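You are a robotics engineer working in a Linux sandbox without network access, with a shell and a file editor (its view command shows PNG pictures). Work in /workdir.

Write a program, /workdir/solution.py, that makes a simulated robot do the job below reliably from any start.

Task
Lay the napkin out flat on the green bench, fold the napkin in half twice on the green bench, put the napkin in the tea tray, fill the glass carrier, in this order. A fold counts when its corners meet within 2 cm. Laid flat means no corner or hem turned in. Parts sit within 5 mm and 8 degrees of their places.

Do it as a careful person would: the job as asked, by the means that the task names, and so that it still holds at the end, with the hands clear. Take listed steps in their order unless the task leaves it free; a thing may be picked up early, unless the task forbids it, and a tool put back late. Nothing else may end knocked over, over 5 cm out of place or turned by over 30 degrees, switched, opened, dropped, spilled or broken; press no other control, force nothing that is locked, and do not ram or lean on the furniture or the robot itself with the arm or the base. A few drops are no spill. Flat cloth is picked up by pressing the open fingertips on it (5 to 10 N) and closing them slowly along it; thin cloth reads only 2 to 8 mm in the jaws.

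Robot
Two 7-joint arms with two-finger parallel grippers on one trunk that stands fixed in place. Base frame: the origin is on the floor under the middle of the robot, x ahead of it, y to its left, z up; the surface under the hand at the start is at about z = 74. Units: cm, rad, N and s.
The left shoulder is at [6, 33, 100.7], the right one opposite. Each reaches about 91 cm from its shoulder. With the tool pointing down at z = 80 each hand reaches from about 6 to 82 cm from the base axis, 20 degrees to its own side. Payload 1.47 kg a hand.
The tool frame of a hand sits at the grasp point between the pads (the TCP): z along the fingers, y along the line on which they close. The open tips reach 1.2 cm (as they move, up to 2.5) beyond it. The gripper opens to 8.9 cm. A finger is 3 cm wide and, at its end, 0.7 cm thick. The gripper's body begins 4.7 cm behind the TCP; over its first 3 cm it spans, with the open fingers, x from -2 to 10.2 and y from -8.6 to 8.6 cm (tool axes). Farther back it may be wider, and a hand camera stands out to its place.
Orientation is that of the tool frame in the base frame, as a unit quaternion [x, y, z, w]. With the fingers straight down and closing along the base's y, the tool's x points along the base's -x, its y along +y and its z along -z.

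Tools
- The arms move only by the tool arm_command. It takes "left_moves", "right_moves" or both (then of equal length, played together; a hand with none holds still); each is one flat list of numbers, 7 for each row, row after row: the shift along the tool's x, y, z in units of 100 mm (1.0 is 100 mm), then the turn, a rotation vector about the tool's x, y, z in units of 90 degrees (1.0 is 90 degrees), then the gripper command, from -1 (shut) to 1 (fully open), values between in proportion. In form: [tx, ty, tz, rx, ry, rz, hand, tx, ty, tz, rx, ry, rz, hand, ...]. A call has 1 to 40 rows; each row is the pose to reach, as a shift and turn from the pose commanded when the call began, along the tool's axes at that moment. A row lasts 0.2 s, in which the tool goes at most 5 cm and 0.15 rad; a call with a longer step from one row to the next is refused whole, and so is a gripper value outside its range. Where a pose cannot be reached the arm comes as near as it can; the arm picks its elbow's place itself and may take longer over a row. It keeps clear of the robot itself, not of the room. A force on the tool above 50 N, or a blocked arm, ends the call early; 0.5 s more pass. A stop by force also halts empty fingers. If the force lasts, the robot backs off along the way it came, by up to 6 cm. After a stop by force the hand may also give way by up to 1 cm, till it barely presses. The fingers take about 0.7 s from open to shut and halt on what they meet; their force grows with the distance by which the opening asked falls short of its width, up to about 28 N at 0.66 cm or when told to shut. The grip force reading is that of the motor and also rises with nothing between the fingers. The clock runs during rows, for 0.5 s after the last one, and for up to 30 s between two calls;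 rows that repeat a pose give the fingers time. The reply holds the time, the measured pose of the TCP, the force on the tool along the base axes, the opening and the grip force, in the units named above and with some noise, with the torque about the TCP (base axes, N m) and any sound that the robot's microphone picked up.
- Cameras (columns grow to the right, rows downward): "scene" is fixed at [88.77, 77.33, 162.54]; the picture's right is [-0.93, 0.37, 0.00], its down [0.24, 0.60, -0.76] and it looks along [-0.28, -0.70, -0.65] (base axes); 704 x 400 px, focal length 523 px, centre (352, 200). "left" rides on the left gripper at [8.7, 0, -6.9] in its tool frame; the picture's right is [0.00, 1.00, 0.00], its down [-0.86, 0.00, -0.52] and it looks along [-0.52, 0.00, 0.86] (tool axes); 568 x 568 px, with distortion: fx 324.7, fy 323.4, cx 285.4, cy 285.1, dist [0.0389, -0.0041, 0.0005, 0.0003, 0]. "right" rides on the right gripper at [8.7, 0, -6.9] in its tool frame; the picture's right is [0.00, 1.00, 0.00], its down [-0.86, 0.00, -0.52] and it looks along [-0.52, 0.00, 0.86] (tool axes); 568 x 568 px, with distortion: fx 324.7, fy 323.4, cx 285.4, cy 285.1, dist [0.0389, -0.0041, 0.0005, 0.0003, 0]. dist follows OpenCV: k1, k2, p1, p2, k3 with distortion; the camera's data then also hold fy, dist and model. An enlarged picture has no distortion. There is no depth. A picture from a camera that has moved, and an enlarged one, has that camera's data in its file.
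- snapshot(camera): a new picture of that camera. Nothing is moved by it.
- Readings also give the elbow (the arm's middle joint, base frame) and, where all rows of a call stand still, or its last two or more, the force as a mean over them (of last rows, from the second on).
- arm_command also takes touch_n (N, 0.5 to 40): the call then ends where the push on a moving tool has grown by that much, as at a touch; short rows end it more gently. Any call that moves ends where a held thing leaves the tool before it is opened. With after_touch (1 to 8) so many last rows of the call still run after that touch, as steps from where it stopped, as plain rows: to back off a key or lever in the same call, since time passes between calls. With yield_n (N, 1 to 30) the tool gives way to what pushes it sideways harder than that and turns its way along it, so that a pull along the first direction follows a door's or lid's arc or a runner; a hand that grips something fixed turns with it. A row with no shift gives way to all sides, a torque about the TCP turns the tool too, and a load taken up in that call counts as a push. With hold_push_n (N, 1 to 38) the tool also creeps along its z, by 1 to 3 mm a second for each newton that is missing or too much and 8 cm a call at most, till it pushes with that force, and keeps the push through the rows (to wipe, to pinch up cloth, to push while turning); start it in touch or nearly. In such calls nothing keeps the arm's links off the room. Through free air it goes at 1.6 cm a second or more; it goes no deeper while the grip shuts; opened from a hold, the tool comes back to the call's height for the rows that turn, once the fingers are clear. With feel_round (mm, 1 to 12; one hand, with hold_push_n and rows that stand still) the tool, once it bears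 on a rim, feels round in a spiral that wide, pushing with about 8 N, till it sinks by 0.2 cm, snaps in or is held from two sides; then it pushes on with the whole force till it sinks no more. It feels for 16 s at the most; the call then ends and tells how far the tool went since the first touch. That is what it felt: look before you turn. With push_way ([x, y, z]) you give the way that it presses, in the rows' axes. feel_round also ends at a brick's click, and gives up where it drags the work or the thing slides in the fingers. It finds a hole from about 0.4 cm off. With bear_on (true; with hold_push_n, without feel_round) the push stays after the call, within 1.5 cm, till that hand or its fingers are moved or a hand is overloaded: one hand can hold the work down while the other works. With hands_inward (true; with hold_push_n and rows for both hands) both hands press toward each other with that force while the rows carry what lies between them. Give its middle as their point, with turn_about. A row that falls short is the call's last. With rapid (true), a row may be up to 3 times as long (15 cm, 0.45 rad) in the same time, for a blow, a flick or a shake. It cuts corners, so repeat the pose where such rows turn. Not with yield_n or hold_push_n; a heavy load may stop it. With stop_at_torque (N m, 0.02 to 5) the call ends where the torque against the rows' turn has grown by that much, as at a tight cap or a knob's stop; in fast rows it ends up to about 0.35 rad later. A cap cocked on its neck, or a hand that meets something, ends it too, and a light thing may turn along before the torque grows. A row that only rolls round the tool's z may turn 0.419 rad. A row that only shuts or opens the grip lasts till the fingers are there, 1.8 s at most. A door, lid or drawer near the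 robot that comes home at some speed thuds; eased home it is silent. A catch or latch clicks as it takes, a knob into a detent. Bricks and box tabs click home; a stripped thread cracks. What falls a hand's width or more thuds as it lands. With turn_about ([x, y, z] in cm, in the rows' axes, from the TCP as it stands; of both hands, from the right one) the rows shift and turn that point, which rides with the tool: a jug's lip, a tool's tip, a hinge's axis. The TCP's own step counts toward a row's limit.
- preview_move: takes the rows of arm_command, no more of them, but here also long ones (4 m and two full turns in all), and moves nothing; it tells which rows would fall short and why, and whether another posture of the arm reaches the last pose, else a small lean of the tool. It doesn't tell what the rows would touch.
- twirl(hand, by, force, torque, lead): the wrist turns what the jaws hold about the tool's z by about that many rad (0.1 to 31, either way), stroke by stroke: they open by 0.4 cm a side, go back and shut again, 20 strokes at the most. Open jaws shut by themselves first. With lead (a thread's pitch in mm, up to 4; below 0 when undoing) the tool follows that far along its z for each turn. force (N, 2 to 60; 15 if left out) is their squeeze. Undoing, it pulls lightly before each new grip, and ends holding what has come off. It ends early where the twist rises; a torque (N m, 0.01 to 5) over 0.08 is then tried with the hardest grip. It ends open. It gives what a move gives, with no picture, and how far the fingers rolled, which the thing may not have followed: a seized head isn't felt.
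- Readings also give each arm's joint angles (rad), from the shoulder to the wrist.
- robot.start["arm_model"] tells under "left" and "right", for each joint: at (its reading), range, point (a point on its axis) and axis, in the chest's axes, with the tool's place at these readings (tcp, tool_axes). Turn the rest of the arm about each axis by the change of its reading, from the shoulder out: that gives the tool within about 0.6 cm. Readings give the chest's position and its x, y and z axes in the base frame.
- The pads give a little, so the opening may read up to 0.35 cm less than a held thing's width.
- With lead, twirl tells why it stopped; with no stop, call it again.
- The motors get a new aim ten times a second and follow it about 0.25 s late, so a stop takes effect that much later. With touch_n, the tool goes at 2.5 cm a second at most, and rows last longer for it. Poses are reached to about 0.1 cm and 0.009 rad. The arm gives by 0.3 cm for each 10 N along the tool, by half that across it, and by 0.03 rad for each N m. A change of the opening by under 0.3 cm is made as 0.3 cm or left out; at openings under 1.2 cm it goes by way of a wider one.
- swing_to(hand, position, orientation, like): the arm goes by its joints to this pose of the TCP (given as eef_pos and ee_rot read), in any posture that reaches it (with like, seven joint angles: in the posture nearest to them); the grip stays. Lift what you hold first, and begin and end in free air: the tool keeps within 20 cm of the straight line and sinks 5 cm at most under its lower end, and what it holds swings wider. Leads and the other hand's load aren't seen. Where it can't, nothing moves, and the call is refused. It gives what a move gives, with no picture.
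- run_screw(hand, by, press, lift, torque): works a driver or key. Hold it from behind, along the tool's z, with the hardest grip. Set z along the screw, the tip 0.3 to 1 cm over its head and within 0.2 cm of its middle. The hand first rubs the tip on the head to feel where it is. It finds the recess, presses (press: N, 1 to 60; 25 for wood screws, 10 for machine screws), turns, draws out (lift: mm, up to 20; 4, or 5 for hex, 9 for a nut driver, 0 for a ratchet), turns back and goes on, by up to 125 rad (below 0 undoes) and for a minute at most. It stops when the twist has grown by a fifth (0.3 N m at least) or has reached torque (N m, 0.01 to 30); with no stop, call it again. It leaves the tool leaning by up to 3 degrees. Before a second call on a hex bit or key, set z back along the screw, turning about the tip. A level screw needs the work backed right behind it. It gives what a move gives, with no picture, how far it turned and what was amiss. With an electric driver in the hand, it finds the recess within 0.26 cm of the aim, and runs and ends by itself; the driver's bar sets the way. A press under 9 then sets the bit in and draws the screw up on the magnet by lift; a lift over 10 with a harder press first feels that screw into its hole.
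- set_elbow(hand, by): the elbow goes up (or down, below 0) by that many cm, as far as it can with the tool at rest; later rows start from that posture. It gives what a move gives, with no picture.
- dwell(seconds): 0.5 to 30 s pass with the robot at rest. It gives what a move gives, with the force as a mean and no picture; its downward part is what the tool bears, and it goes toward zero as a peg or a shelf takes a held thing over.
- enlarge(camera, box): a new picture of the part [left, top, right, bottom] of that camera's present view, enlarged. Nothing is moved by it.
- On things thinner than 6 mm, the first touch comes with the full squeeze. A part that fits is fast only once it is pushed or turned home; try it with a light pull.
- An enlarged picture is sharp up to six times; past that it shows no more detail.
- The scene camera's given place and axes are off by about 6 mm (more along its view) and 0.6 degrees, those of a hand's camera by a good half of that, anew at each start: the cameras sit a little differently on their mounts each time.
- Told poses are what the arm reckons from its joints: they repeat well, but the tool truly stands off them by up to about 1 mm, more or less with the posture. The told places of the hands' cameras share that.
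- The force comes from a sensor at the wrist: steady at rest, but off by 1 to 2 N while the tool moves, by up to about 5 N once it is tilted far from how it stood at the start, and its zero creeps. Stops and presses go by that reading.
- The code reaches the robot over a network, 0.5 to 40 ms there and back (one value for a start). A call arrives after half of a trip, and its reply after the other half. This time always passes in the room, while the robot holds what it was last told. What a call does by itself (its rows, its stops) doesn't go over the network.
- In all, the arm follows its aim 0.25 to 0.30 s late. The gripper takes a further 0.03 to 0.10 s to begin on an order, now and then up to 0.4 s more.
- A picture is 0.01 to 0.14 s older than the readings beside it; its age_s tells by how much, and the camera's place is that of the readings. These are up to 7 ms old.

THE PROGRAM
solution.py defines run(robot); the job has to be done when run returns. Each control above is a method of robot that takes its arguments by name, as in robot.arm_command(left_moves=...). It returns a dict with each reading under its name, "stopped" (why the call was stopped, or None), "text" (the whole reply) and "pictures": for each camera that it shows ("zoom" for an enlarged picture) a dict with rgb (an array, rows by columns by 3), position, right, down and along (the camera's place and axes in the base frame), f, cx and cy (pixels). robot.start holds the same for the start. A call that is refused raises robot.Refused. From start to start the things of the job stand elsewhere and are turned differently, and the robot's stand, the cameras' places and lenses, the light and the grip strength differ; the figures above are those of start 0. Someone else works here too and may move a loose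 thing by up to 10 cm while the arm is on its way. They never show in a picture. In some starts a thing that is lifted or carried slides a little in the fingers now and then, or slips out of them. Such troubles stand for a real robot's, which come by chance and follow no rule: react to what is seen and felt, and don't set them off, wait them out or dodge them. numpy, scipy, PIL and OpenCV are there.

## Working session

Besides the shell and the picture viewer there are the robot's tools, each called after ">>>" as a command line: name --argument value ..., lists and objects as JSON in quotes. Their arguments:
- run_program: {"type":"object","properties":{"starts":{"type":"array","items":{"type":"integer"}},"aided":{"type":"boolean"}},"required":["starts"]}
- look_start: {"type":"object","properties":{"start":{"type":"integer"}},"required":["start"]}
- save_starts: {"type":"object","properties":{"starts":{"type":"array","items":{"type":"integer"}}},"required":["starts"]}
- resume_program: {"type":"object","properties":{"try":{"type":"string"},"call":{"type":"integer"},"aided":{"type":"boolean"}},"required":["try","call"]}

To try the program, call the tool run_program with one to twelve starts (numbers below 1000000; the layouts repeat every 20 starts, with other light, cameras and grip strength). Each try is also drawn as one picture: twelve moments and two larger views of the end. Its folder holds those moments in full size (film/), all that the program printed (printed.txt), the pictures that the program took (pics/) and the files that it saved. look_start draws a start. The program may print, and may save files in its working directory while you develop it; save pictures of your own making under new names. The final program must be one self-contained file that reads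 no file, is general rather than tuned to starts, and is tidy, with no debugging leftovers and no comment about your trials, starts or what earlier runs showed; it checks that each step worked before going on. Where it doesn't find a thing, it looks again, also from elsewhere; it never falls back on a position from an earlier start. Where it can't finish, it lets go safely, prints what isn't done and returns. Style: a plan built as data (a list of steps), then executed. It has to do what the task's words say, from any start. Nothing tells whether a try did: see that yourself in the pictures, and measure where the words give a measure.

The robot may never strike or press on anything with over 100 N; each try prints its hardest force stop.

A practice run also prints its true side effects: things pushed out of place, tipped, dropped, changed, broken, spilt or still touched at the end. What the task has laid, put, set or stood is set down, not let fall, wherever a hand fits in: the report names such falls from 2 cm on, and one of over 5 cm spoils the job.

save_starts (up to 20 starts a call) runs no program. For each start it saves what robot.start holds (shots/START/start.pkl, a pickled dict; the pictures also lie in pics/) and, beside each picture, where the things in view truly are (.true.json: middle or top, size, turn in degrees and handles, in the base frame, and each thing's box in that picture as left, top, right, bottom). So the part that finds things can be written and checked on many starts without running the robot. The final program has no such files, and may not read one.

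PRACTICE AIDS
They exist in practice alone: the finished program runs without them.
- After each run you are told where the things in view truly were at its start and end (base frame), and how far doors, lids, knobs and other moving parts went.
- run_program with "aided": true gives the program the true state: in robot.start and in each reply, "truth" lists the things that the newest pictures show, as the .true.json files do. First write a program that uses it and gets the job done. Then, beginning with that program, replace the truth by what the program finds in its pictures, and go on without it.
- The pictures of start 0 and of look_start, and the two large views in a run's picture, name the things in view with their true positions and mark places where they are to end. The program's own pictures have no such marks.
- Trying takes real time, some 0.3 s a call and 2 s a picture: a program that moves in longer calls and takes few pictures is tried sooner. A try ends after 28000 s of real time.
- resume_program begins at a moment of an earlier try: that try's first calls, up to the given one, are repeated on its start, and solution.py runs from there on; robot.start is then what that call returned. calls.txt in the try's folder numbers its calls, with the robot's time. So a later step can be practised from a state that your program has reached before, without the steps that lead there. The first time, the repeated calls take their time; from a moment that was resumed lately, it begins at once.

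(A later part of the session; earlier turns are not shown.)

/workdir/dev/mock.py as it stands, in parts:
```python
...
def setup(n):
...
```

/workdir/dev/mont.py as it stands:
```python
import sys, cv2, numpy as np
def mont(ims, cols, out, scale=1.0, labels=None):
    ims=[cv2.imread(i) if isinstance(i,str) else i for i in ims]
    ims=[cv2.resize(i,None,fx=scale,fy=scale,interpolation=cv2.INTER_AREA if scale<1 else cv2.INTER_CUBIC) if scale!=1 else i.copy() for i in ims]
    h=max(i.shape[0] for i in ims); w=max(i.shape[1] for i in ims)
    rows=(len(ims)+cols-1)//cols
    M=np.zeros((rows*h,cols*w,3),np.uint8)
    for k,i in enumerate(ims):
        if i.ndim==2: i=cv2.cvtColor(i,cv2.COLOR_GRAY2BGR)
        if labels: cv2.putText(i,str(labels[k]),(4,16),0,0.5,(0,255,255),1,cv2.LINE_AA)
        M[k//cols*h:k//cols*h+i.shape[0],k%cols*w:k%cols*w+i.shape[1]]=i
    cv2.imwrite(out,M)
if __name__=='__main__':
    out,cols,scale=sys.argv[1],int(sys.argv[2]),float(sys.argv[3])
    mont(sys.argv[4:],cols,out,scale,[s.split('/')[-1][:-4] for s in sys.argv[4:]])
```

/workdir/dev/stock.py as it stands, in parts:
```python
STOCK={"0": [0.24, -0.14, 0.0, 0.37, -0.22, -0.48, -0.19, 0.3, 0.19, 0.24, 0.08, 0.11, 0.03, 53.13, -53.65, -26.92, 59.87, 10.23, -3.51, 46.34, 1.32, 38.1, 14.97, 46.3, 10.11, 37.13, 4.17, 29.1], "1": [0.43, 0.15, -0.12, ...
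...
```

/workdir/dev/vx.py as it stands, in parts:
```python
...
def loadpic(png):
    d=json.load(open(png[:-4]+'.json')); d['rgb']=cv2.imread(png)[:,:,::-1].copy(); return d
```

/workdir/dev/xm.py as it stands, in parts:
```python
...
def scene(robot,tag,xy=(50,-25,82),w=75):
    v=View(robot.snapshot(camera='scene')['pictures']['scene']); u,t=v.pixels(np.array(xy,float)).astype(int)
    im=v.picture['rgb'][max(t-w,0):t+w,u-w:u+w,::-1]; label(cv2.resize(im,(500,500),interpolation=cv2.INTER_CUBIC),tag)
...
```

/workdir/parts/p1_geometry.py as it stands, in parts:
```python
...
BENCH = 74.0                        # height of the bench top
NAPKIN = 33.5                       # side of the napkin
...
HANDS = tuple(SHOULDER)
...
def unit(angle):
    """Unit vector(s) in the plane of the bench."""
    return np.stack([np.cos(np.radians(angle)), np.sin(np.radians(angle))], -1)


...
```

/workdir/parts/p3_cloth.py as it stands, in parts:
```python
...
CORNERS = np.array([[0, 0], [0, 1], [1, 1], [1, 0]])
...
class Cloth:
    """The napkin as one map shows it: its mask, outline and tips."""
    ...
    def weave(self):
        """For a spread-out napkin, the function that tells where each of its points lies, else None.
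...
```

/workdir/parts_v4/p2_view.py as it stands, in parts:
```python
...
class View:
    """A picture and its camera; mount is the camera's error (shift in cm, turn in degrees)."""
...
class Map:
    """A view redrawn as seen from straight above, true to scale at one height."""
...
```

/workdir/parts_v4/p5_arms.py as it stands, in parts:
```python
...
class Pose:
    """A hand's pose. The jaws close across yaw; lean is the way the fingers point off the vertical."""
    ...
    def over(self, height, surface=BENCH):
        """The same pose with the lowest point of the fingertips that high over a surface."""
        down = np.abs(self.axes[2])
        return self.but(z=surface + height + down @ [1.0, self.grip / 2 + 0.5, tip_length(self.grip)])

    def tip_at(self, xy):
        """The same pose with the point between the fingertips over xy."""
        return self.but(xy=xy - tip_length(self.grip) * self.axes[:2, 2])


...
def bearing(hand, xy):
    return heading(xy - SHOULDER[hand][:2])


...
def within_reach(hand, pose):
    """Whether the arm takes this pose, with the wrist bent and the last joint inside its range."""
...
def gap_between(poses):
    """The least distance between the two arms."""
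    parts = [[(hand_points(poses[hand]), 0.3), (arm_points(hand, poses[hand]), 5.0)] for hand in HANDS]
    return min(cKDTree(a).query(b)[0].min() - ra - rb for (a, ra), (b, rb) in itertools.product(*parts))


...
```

```bash
cd /workdir; for d in runs/02[2-4]*; do echo $d; cut -c1-200 $d/log.txt; tail -n 1 $d/moves.txt | cut -c1-30; done
```

```text
runs/022_start0
46 spot [48.85 -19.9] 0.0
47 seen area 1134 whole True call 3 truth [[34.7, -38.3, 74.1], [67.3, -36.0, 74.1], [65.8, -3.3, 74.1], [32.5, -4.5, 74.1]] 0.98 74.8
47 flat call 3 [[34.7 -38.3 74.1]
 [67.3 -36. 74.1]
 [65.8 -3.3 74.1]
 [32.5 -4.5 74.1]] 0.98 74.8 pairs [32.68 32.73 46.94]
47 weave 100 area 1.01 corners [0.04 0.12 0.23 1.04] hems [0.31 0.35 0.31 0.27]
60 pinch 5.4 7 [0.35, 0.2] [76.62, 76.6]
62 F [[0.2, -0.2, -0.1], [-0.1, 0.4, -0.4]]
64 hung call 8 [[66.8 -37.6 77.5]
 [69.1 -35.7 77.8]
 [66.8 -3.7 77.6]
 [65.2 -4.2 77.7]] 0.13 93.3 pairs [1.68 3. 33.9]
68 down call 9 [[50.6 -37. 75.]
 [51.5 -36.3 74.4]
 [50.7 -3.3 74.1]
 [49.8 -3.5 74.1]] 0.47 76.8 pairs [0.92 1.29 33.71]
73 fold1 call 13 [[50.6 -37. 75.]
 [51.6 -36.3 74.4]
 [51. -3.5 74.1]
 [50.2 -3.6 74.1]] 0.5 76.1 pairs [0.81 1.36 33.51]
73 frame [43.57 -20.01] -0.00 [17.28 33.53]
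82 pinch 7.0 9 [0.29] [76.64]
87 hung call 18 [[28.6 -25.9 75.7]
 [28.4 -25.5 77.]
 [31. -25.4 76.7]
 [29.7 -25.3 76.8]] 0.08 94.1 pairs [1.31 1.33 2.65]
91 down call 19 [[41. -26.1 74.1]
 [42.1 -25.6 74.3]
 [42.9 -25.6 74.1]
 [42.4 -25.4 74.1]] 0.24 78.2 pairs [0.41 0.54 1.96]
97 fold2 call 25 [[41. -26.2 74.1]
 [42.1 -25.7 74.3]
 [42.9 -25.6 74.1]
 [42.4 -25.4 74.1]] 0.25 76.7 pairs [0.47 0.54 1.99]
97 frame [50.73 -18.33] -8.32 [17.8 17.43]
113 pinch 6.0 9 [0.43] [76.71]
117 hung call 32 [[33.2 -53. 77.]
 [32.6 -51.7 78.6]
 [33.4 -51. 75.7]
 [33.4 -51.1 76.1]] 0.09 93.9 pairs [0.41 2.11 3.09]
121 down call 33 [[43.5 -59.4 74.5]
 [45.1 -59.2 74.6]
 [43.2 -57. 74.5]
 [43.5 -56.7 74.6]] 0.27 78.1 pairs [0.44 1.62 2.97]
127 tray call 38 [[43.5 -59.4 74.5]
 [45. -59.2 74.6]
 [43.2 -57. 74.5]
 [43.5 -56.7 74.6]] 0.28 77.5 pairs [0.44 1.52 2.92]
37 126.7 real 708 r [ 53.2 -47
runs/023_start6
78 spot [49.14 -29.33] 0.0
80 seen area 1111 whole True call 3 truth [[32.4, -46.6, 74.1], [65.5, -44.5, 74.1], [65.1, -12.7, 74.1], [31.9, -13.8, 74.1]] 0.99 76.0
80 flat call 3 [[32.4 -46.6 74.1]
 [65.5 -44.5 74.1]
 [65.1 -12.7 74.1]
 [31.9 -13.8 74.1]] 0.99 76.0 pairs [31.8 32.8 47.1]
80 weave 100 area 0.98 corners [0.45 0.05 0.7 0.57] hems [0.45 0.26 0.32 0.29]
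88 pinch 5.4 7 [0.25, 0.22] [76.55, 76.61]
89 F [[0.2, -0.8, -0.3], [-0.1, 1.1, 0.7]]
91 hung call 8 [[63.5 -46. 77.]
 [63.7 -45. 77.7]
 [65.7 -13.7 78.2]
 [64.6 -14. 78.3]] 0.09 93.7 pairs [1.14 1.24 32.4]
95 down call 9 [[51.2 -46.9 74.1]
 [50.8 -45.6 74.2]
 [51.3 -13.5 74.1]
 [50.9 -13.5 74.1]] 0.46 76.5 pairs [0.4 1.36 33.4]
101 fold1 call 13 [[51.2 -46.9 74.1]
 [50.8 -45.5 74.2]
 [51.4 -13.5 74.1]
 [50.9 -13.5 74.1]] 0.5 75.9 pairs [0.5 1.46 33.4]
101 frame [43.38 -29.78] -2.03 [16.85 33.23]
114 pinch 7.0 9 [0.29] [76.64]
119 hung call 18 [[27.5 -37.1 76.8]
 [27.7 -36.8 77.6]
 [31.3 -35.1 76.5]
 [30.7 -30.7 74.6]] 0.08 93.7 pairs [0.88 4.13 7.49]
123 down call 19 [[41.8 -37.9 74.1]
 [42.5 -37.2 74.2]
 [43.2 -35.6 74.1]
 [43.7 -29.2 74.1]] 0.25 78.3 pairs [0.99 1.75 8.91]
128 fold2 call 25 [[41.8 -37.8 74.1]
 [42.5 -37.2 74.2]
 [43.2 -35.6 74.1]
 [43.8 -29.2 74.1]] 0.28 77.2 pairs [0.93 1.75 8.83]
128 frame [50.71 -28.53] -3.86 [17.15 18.38]
141 pinch 6.0 9 [0.36] [76.79]
146 hung call 33 [[55.9 -51.6 93.2]
 [56. -50.5 94.2]
 [50.7 -47.6 74.1]
 [53. -44.3 74.4]] 0.17 97.9 pairs [1.49 4.03 20.99]
150 down call 34 [[45.4 -73.3 75.3]
 [45.4 -72.3 74.8]
 [45.4 -48.6 74.1]
 [49.4 -47.6 74.1]] 0.32 78.3 pairs [1.12 4.12 26.04]
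158 tray call 40 [[45.9 -74.8 74.6]
 [46.4 -74.4 74.6]
 [45.4 -48.6 74.1]
 [49.4 -47.6 74.1]] 0.35 78.3 pairs [0.64 4.12 27.43]
39 158.0 real 786 r [ 43.5 -63
runs/024_start10
122 spot [48.75 -14.37] 0.0
124 seen area 1112 whole True call 3 truth [[65.5, 1.5, 74.1], [63.8, -32.5, 74.2], [30.9, -31.4, 74.2], [31.9, 1.9, 74.1]] 0.98 75.1
124 flat call 3 [[65.5 1.5 74.1]
 [63.8 -32.5 74.2]
 [30.9 -31.4 74.2]
 [31.9 1.9 74.1]] 0.98 75.1 pairs [32.92 33.32 47.74]
124 weave 100 area 0.99 corners [0.19 0.56 0.22 0.03] hems [0.25 0.24 0.28 0.35]
132 pinch 5.4 7 [0.2, 0.2] [76.61, 76.67]
134 F [[0.3, -0.3, -0.4], [0.3, 0.1, -0.2]]
136 hung call 8 [[64.5 3.5 77.5]
 [64.7 -30.6 77.6]
 [64.1 -31.1 76.5]
 [63.4 2.2 75.]] 0.1 93.0 pairs [1.35 3.02 34.62]
140 down call 9 [[50.7 3.1 74.1]
 [49.8 -31.1 74.7]
 [50.7 -32. 74.1]
 [53.2 1.9 74.1]] 0.51 76.2 pairs [1.41 2.77 35.1]
145 fold1 call 13 [[50.7 3.1 74.1]
 [50.2 -30.9 74.7]
 [51.1 -31.7 74.1]
 [53.2 1.9 74.1]] 0.54 75.2 pairs [1.35 2.77 34.8]
145 frame [44.33 -14.4] -0.86 [17.9 33.66]
157 pinch 7.0 9 [0.35] [76.68]
160 hung call 18 [[55.3 3.9 76.7]
 [53.2 -1.6 76.8]
 [54.4 -0.6 75.2]
 [55. 3.1 75.5]] 0.07 93.4 pairs [1.47 2.24 5.89]
164 down call 19 [[56.4 -9.2 74.2]
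 [52.4 -13.3 74.2]
 [55.2 -8.3 74.1]
 [56.7 -8.5 74.1]] 0.26 77.1 pairs [0.77 1.5 6.45]
169 fold2 call 25 [[56.4 -9.2 74.2]
 [52.4 -13.3 74.2]
 [55.1 -8.3 74.1]
 [56.7 -8.5 74.1]] 0.28 76.0 pairs [0.77 1.58 6.45]
169 frame [48.16 -17.59] -88.83 [17.6 17.95]
180 pinch 6.0 9 [0.68] [76.77]
182 rim call 31 [[54.6 -25.6 74.2]
 [51.2 -30. 74.1]
 [53.2 -24.7 74.1]
 [54.8 -25. 74.1]] 0.23 81.7 pairs [0.64 1.63 6.16]
190 tray call 37 [[57.7 -39.4 74.7]
 [56.6 -40.2 74.4]
 [56.3 -38.6 74.5]
 [57.9 -38.9 74.6]] 0.27 77.0 pairs [0.55 1.39 1.85]
36 190.1 real 905 r [ 44.3 -46
```

```bash
cd /workdir && python3 -c "
import cv2,numpy as np
ims=[cv2.imread(f'runs/{r}/zooms.jpg') for r in ('022_start0','023_start6','024_start10')]
cv2.imwrite('viz/a.jpg',np.vstack(ims))"; cut -c1-60 runs/022_start0/moves.txt | awk '{print $1,$2,$4}' | tr '\n' ';'
```

```text
2 47.2 260;4 50.5 266;5 51.8 271;6 60.0 318;7 62.1 331;8 63.6 341;9 68.0 369;10 70.5 381;11 71.4 382;12 73.4 384;14 76.6 391;15 77.9 394;16 82.5 426;17 84.0 441;18 87.0 464;19 91.4 505;21 93.9 522;23 94.8 526;24 96.7 527;26 99.2 533;27 100.6 537;28 112.7 609;30 114.3 627;32 116.8 649;33 121.3 689;34 124.1 704;36 124.8 707;37 126.7 708;
```

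View /workdir/viz/a.jpg

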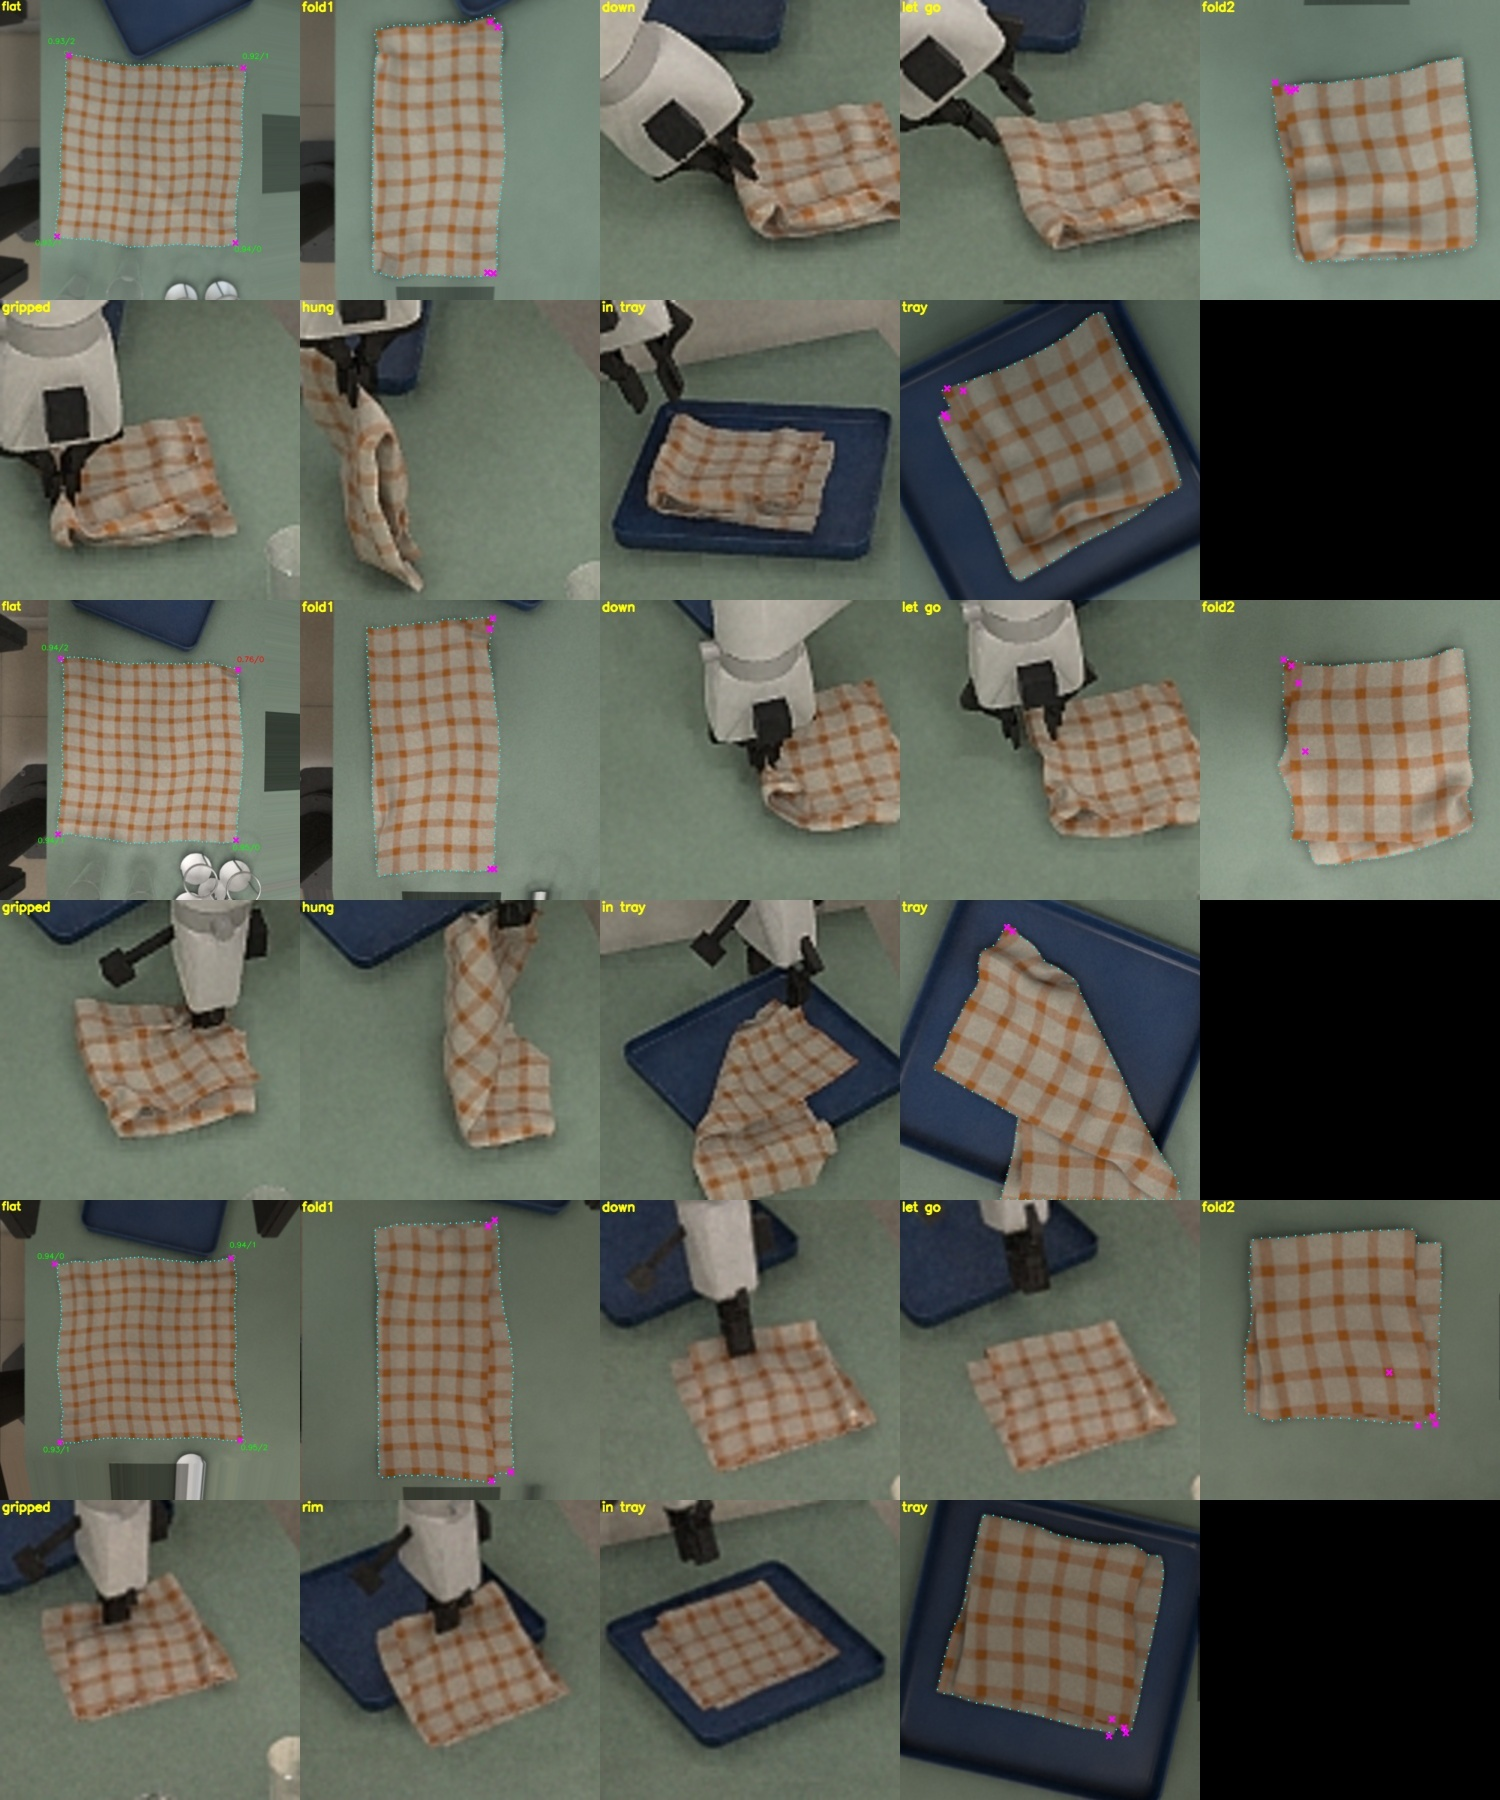

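```bash
cd /workdir && for r in 022_start0 023_start6 024_start10; do grep -E "^(4|5|6|7) " runs/$r/moves.txt | sed 's/J\[[^]]*\]//g' | cut -c1-230; done
cat > dev/t5.py <<'E'
exec(open('/workdir/dev/mock.py').read())
r,arms,b=setup(10); cached=np.array(STOCK['10']); 
p=loadpic(sorted(glob.glob('/workdir/runs/024_start10/pics/*right.png'))[-4]); c=Cloth(Map(View(p,cached[6:12]),(48,-15),22,BENCH+.2))
print(c.weave(NAPKIN*CORNERS), c.weave([[16.75,2.5],[16.75,31.0]]))
for yc in (-15,-30):
 for rot in (0,20,40):
  for near in HANDS:
    far=HANDS[near=='left']; best=[]
    ax=-rot if near=='left' else rot
    for yn,yf,ln,lf in itertools.product((0,180),(0,180),range(-10,31,10),range(-30,21,10)):
        poses={}
        for h,s,y,l in ((near,-1,yn,ln),(far,1,yf,lf)):
            xy=np.array([44,yc])+s*6*unit(ax); y=bearing(h,xy)+(y+ax-bearing(h,xy))%360
            poses[h]=Pose(0,0,0,y,*(l*unit(ax)),7.0).over(0).tip_at(xy)
        if all(within_reach(*e) for e in poses.items()): best.append((round(min(gap_between(poses),3)-0.02*(abs(ln)+abs(lf)),1),yn,yf,ln,lf))
    print(yc,rot,near,sorted(best)[::-1][:4])
E
python3 dev/t5.py
```

```text
4 50.5 real 266 l [49.2 -5.  81.3 91.1  0.2  0.1] w5.39 F[-0.3, 0.1, 0.4]  r [ 51.3 -33.6  81.3 271.9   0.4   0.2] w5.39 F[0.0, -0.1, -0.3]  
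5 51.8 real 271 l [49.  -5.1 76.4 91.1 -0.   0.2] w5.39 F[0.3, 0.3, 0.9]  r [ 51.2 -33.8  76.3 271.5  -0.2  -0.1] w5.45 F[-0.2, 0.4, 2.5]  
6 60.0 real 318 l [49.2 -5.2 76.6 91.1  0.  -0. ] w0.35 F[-1.3, 0.0, 8.0]  r [ 51.2 -33.8  76.6 271.6   0.2  -0.1] w0.2 F[-1.4, 0.0, 8.2]  
7 62.1 real 331 l [49.  -5.1 89.  91.1 -0.   0.2] w0.23 F[0.2, -0.2, -0.1]  r [ 51.1 -33.9  89.2 271.6   0.   -0.2] w0.2 F[-0.1, 0.4, -0.4]  
4 82.8 real 360 l [ 48.4 -14.5  81.2  91.    0.1   0.2] w5.36 F[-0.1, -0.1, -0.2]  r [ 49.4 -43.2  81.3 270.9  -0.    0.2] w5.36 F[-0.2, -0.2, 0.3]  
5 84.2 real 365 l [ 48.4 -14.7  76.4  91.    0.1  -0.1] w5.36 F[0.1, 0.0, 0.2]  r [ 49.4 -43.   76.4 270.9  -0.    0.2] w5.36 F[-0.4, -0.2, 2.1]  
6 87.5 real 386 l [ 48.5 -14.9  76.6  90.9   0.1  -0.2] w0.25 F[-0.4, 0.3, 7.5]  r [ 49.5 -43.1  76.6 271.    0.1  -0.4] w0.22 F[-1.6, 0.5, 8.0]  
7 88.9 real 395 l [ 48.4 -14.7  88.9  90.9  -0.1  -0.1] w0.25 F[0.2, -0.8, -0.3]  r [ 49.4 -43.2  89.2 271.   -0.2  -0.3] w0.22 F[-0.1, 1.1, 0.7]  
4 126.9 real 551 l [49.  -1.2 81.2 90.8  0.3  0.3] w5.45 F[0.6, 0.1, -0.1]  r [ 47.5 -30.3  81.3 271.5  -0.2  -0.1] w5.45 F[0.0, 0.1, 0.3]  
5 128.4 real 556 l [48.9 -1.3 76.4 90.9 -0.3 -0. ] w5.45 F[-0.3, 0.3, 2.1]  r [ 47.8 -30.2  76.4 271.3   0.   -0.2] w5.45 F[-0.1, -0.2, 2.9]  
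6 132.4 real 575 l [49.1 -1.4 76.6 90.8  0.1 -0.4] w0.2 F[0.1, -0.6, 8.2]  r [ 48.  -30.1  76.7 271.5   0.2   0.2] w0.2 F[-0.6, 0.7, 7.6]  
7 133.8 real 581 l [48.9 -1.3 89.1 90.8 -0.2 -0.1] w0.2 F[0.3, -0.3, -0.4]  r [ 47.7 -30.1  89.2 271.4   0.   -0.2] w0.2 F[0.3, 0.1, -0.2]  
[[ 32.35   2.11]
 [ 31.19 -31.56]
 [ 64.39 -32.37]
 [ 65.9    1.58]] [[ 48.9   -1.3 ]
 [ 47.74 -30.15]]
-15 0 left [(2.4, 0, 180, 30, 0), (2.4, 0, 180, 20, -10), (2.2, 0, 180, 30, 10), (2.2, 0, 180, 30, -10)]
-15 0 right [(np.float64(1.7), 0, 180, 0, -10), (np.float64(-0.4), 0, 0, 0, -10), (np.float64(-0.5), 180, 0, 0, -10), (np.float64(-0.6), 180, 180, 0, -10)]
-15 20 left [(2.6, 0, 180, 20, 0), (2.6, 0, 180, 10, -10), (np.float64(2.5), 0, 180, 0, -20), (2.4, 0, 180, 20, -10)]
-15 20 right [(np.float64(-0.1), 180, 180, 0, -30), (np.float64(-0.3), 180, 0, 0, 0), (np.float64(-0.5), 180, 180, 0, 0), (np.float64(-0.5), 180, 180, -10, -30)]
-15 40 left [(np.float64(1.5), 180, 180, 10, -30), (np.float64(-0.1), 180, 180, 0, -30), (np.float64(-0.3), 180, 180, 10, -20), (np.float64(-0.3), 180, 0, 0, 0)]
-15 40 right [(np.float64(-0.1), 180, 180, 0, -30), (np.float64(-0.3), 180, 0, 0, 0), (np.float64(-0.5), 180, 180, -10, -30), (np.float64(-0.5), 180, 0, 0, -10)]
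-30 0 left [(2.4, 0, 180, 30, 0), (np.float64(2.4), 0, 180, 20, -10), (2.2, 0, 180, 30, -10), (2.2, 0, 180, 20, -20)]
-30 0 right []
-30 20 left [(2.4, 0, 180, 30, 0), (2.4, 0, 180, 20, -10), (2.4, 0, 180, 10, -20), (2.2, 0, 180, 30, -10)]
-30 20 right []
-30 40 left [(2.0, 180, 180, 20, -30), (np.float64(1.5), 180, 180, 10, -30), (np.float64(1.2), 180, 180, 20, -20), (np.float64(-0.1), 180, 180, 0, -30)]
-30 40 right []
```

```bash
cd /workdir && python3 - <<'E'
import json,glob,numpy as np
for n in range(20):
    f=glob.glob(f'shots/{n}/pics/*scene.true.json')
    if not f: print(n,'none'); continue
    T=json.load(open(f[0]))['things']; g=lambda k:[t for t in T if t['name']==k]
    w=lambda a:(a+45)%90-45
    print(n,g('napkin')[0]['centre'][:2],'tray',[(t.get('top') or t.get('centre'))[:2]+[w(t['yaw'])] for t in g('tea tray')][:1],'car',[t['centre'][:2]+[w(t['yaw'])] for t in g('glass carrier')])
E
cat dev/t1.py dev/t2.py | cut -c1-220; cat dev/vx.py
```

```text
0 [52.0, -20.0] tray [[52.7, -52.9, -27.0]] car [[59.7, 10.3, -4.0]]
1 [52.0, -15.0] tray [[53.5, -45.5, 5.0]] car [[61.2, 14.4, 2.0]]
2 [47.0, -15.0] tray [[45.1, -46.6, 23.0]] car [[56.8, 14.6, 5.0]]
3 [42.0, -20.0] tray [[42.1, -53.7, 5.0]] car [[51.9, 7.2, 5.0]]
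4 [47.0, -25.0] tray [[48.7, -57.6, -6.0]] car [[56.2, 4.8, -34.0]]
5 [47.0, -15.0] tray [[47.3, -49.9, 1.0]] car [[54.3, 12.6, -3.0]]
6 [52.0, -30.0] tray [[49.8, -63.3, 22.0]] car [[60.7, -3.4, 10.0]]
7 [42.0, -30.0] tray [[42.1, -59.7, -16.0]] car [[49.5, 2.2, -9.0]]
8 [42.0, -20.0] tray [[40.8, -49.7, 2.0]] car [[51.5, 6.3, -18.0]]
9 [42.0, -25.0] tray [[42.1, -54.4, 1.0]] car [[51.4, 2.5, 36.0]]
10 [47.0, -15.0] tray [[50.5, -46.9, 13.0]] car [[57.4, 11.7, 27.0]]
11 [52.0, -20.0] tray [[52.5, -49.2, 18.0]] car [[61.0, 7.8, -4.0]]
12 [52.0, -15.0] tray [[55.2, -47.4, 14.0]] car [[60.9, 11.6, 28.0]]
13 [42.0, -15.0] tray [[43.1, -46.6, -9.0]] car [[52.6, 16.4, -6.0]]
14 [42.0, -30.0] tray [[43.7, -59.8, 14.0]] car [[52.4, -0.7, -15.0]]
15 [47.0, -15.0] tray [[45.1, -46.8, -10.0]] car [[55.8, 14.2, -29.0]]
16 [52.0, -15.0] tray [[55.4, -45.1, -9.0]] car [[61.9, 11.5, -3.0]]
17 [47.0, -15.0] tray [[47.5, -45.7, -23.0]] car [[53.5, 11.9, -2.0]]
18 [52.0, -15.0] tray [[52.8, -47.9, -11.0]] car [[62.5, 12.2, -11.0]]
19 [47.0, -30.0] tray [[47.9, -64.7, 4.0]] car [[54.7, -3.3, 12.0]]
import sys; sys.path.insert(0,'dev')
from xlib import *; from mont import mont
def ortho(pic,c,half,res,z):
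    g=np.arange(-half,half,res); X_,Y_=np.meshgrid(c[0]+g,c[1]+g,indexing='ij')
    uv=project(pic,np.stack([X_,Y_,np.full_like(X_,z)],-1)).astype(np.float32)
    return cv2.remap(pic['rgb'],uv,None,cv2.INTER_CUBIC)
L=[]
for i in (11,2,8,12,10,7):
    d=pickle.load(open(f'shots/{i}/start.pkl','rb')); a=d['pictures']['right']['rgb']
    f=np.log(cv2.GaussianBlur(a.astype(np.float32),(0,0),1)+4)
    rg=f[...,0]-f[...,1]; bg=f[...,2]-f[...,1]; gr=f[...,1]-.65*f[...,0]-.35*f[...,2]
    print(i,np.median(rg),np.median(bg),np.median(gr))
    L+=[a[60:360,200:,::-1],cv2.applyColorMap(np.clip(128+rg*400,0,255).astype(np.uint8),cv2.COLORMAP_JET)[60:360,200:],cv2.applyColorMap(np.clip(128-gr*500,0,255).astype(np.uint8),cv2.COLORMAP_JET)[60:360,200:]]
mont(L,6,'viz/a.png',0.85)
import sys; sys.path.insert(0,'dev')
from xlib import *; from mont import mont
S=pickle.load(open('runs/009_start26/survey.pkl','rb'))
L=[]
def grid(im,n,k):
    im=np.ascontiguousarray(im[...,::-1])
    for i in range(0,im.shape[0],k*n): im[i]=im[i]*.6+np.array([0,0,100])
    for i in range(0,im.shape[1],k*n): im[:,i]=im[:,i]*.6+np.array([0,0,100])
    return im
for h,tag,p,st in S['pics']:
    if tag=='side':
        X_,Z_=np.meshgrid(45+np.arange(-14,14,.05),100+np.arange(30,-4,-.05))
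        uv=project(p,np.stack([X_,np.full_like(X_,-15),Z_],-1)).astype(np.float32)
        L.append(grid(cv2.remap(p['rgb'],uv,None,cv2.INTER_CUBIC),2,20))
p=S['pics'][2][2]
for z in (74.2,79):
    X_,Y_=np.meshgrid(60.7+np.arange(-10,10,.03333),-3.4+np.arange(-10,10,.03333),indexing='ij')
    uv=project(p,np.stack([X_,Y_,np.full_like(X_,z)],-1)).astype(np.float32)
    if z==79: L.append(grid(cv2.remap(p['rgb'],uv,None,cv2.INTER_CUBIC),2,30))
mont(L,3,'viz/a.png',1)
import json,cv2,numpy as np,pickle,sys
sys.path.insert(0,'/workdir/dev')
from mont import mont
def loadpic(png):
    d=json.load(open(png[:-4]+'.json')); d['rgb']=cv2.imread(png)[:,:,::-1].copy(); return d
```

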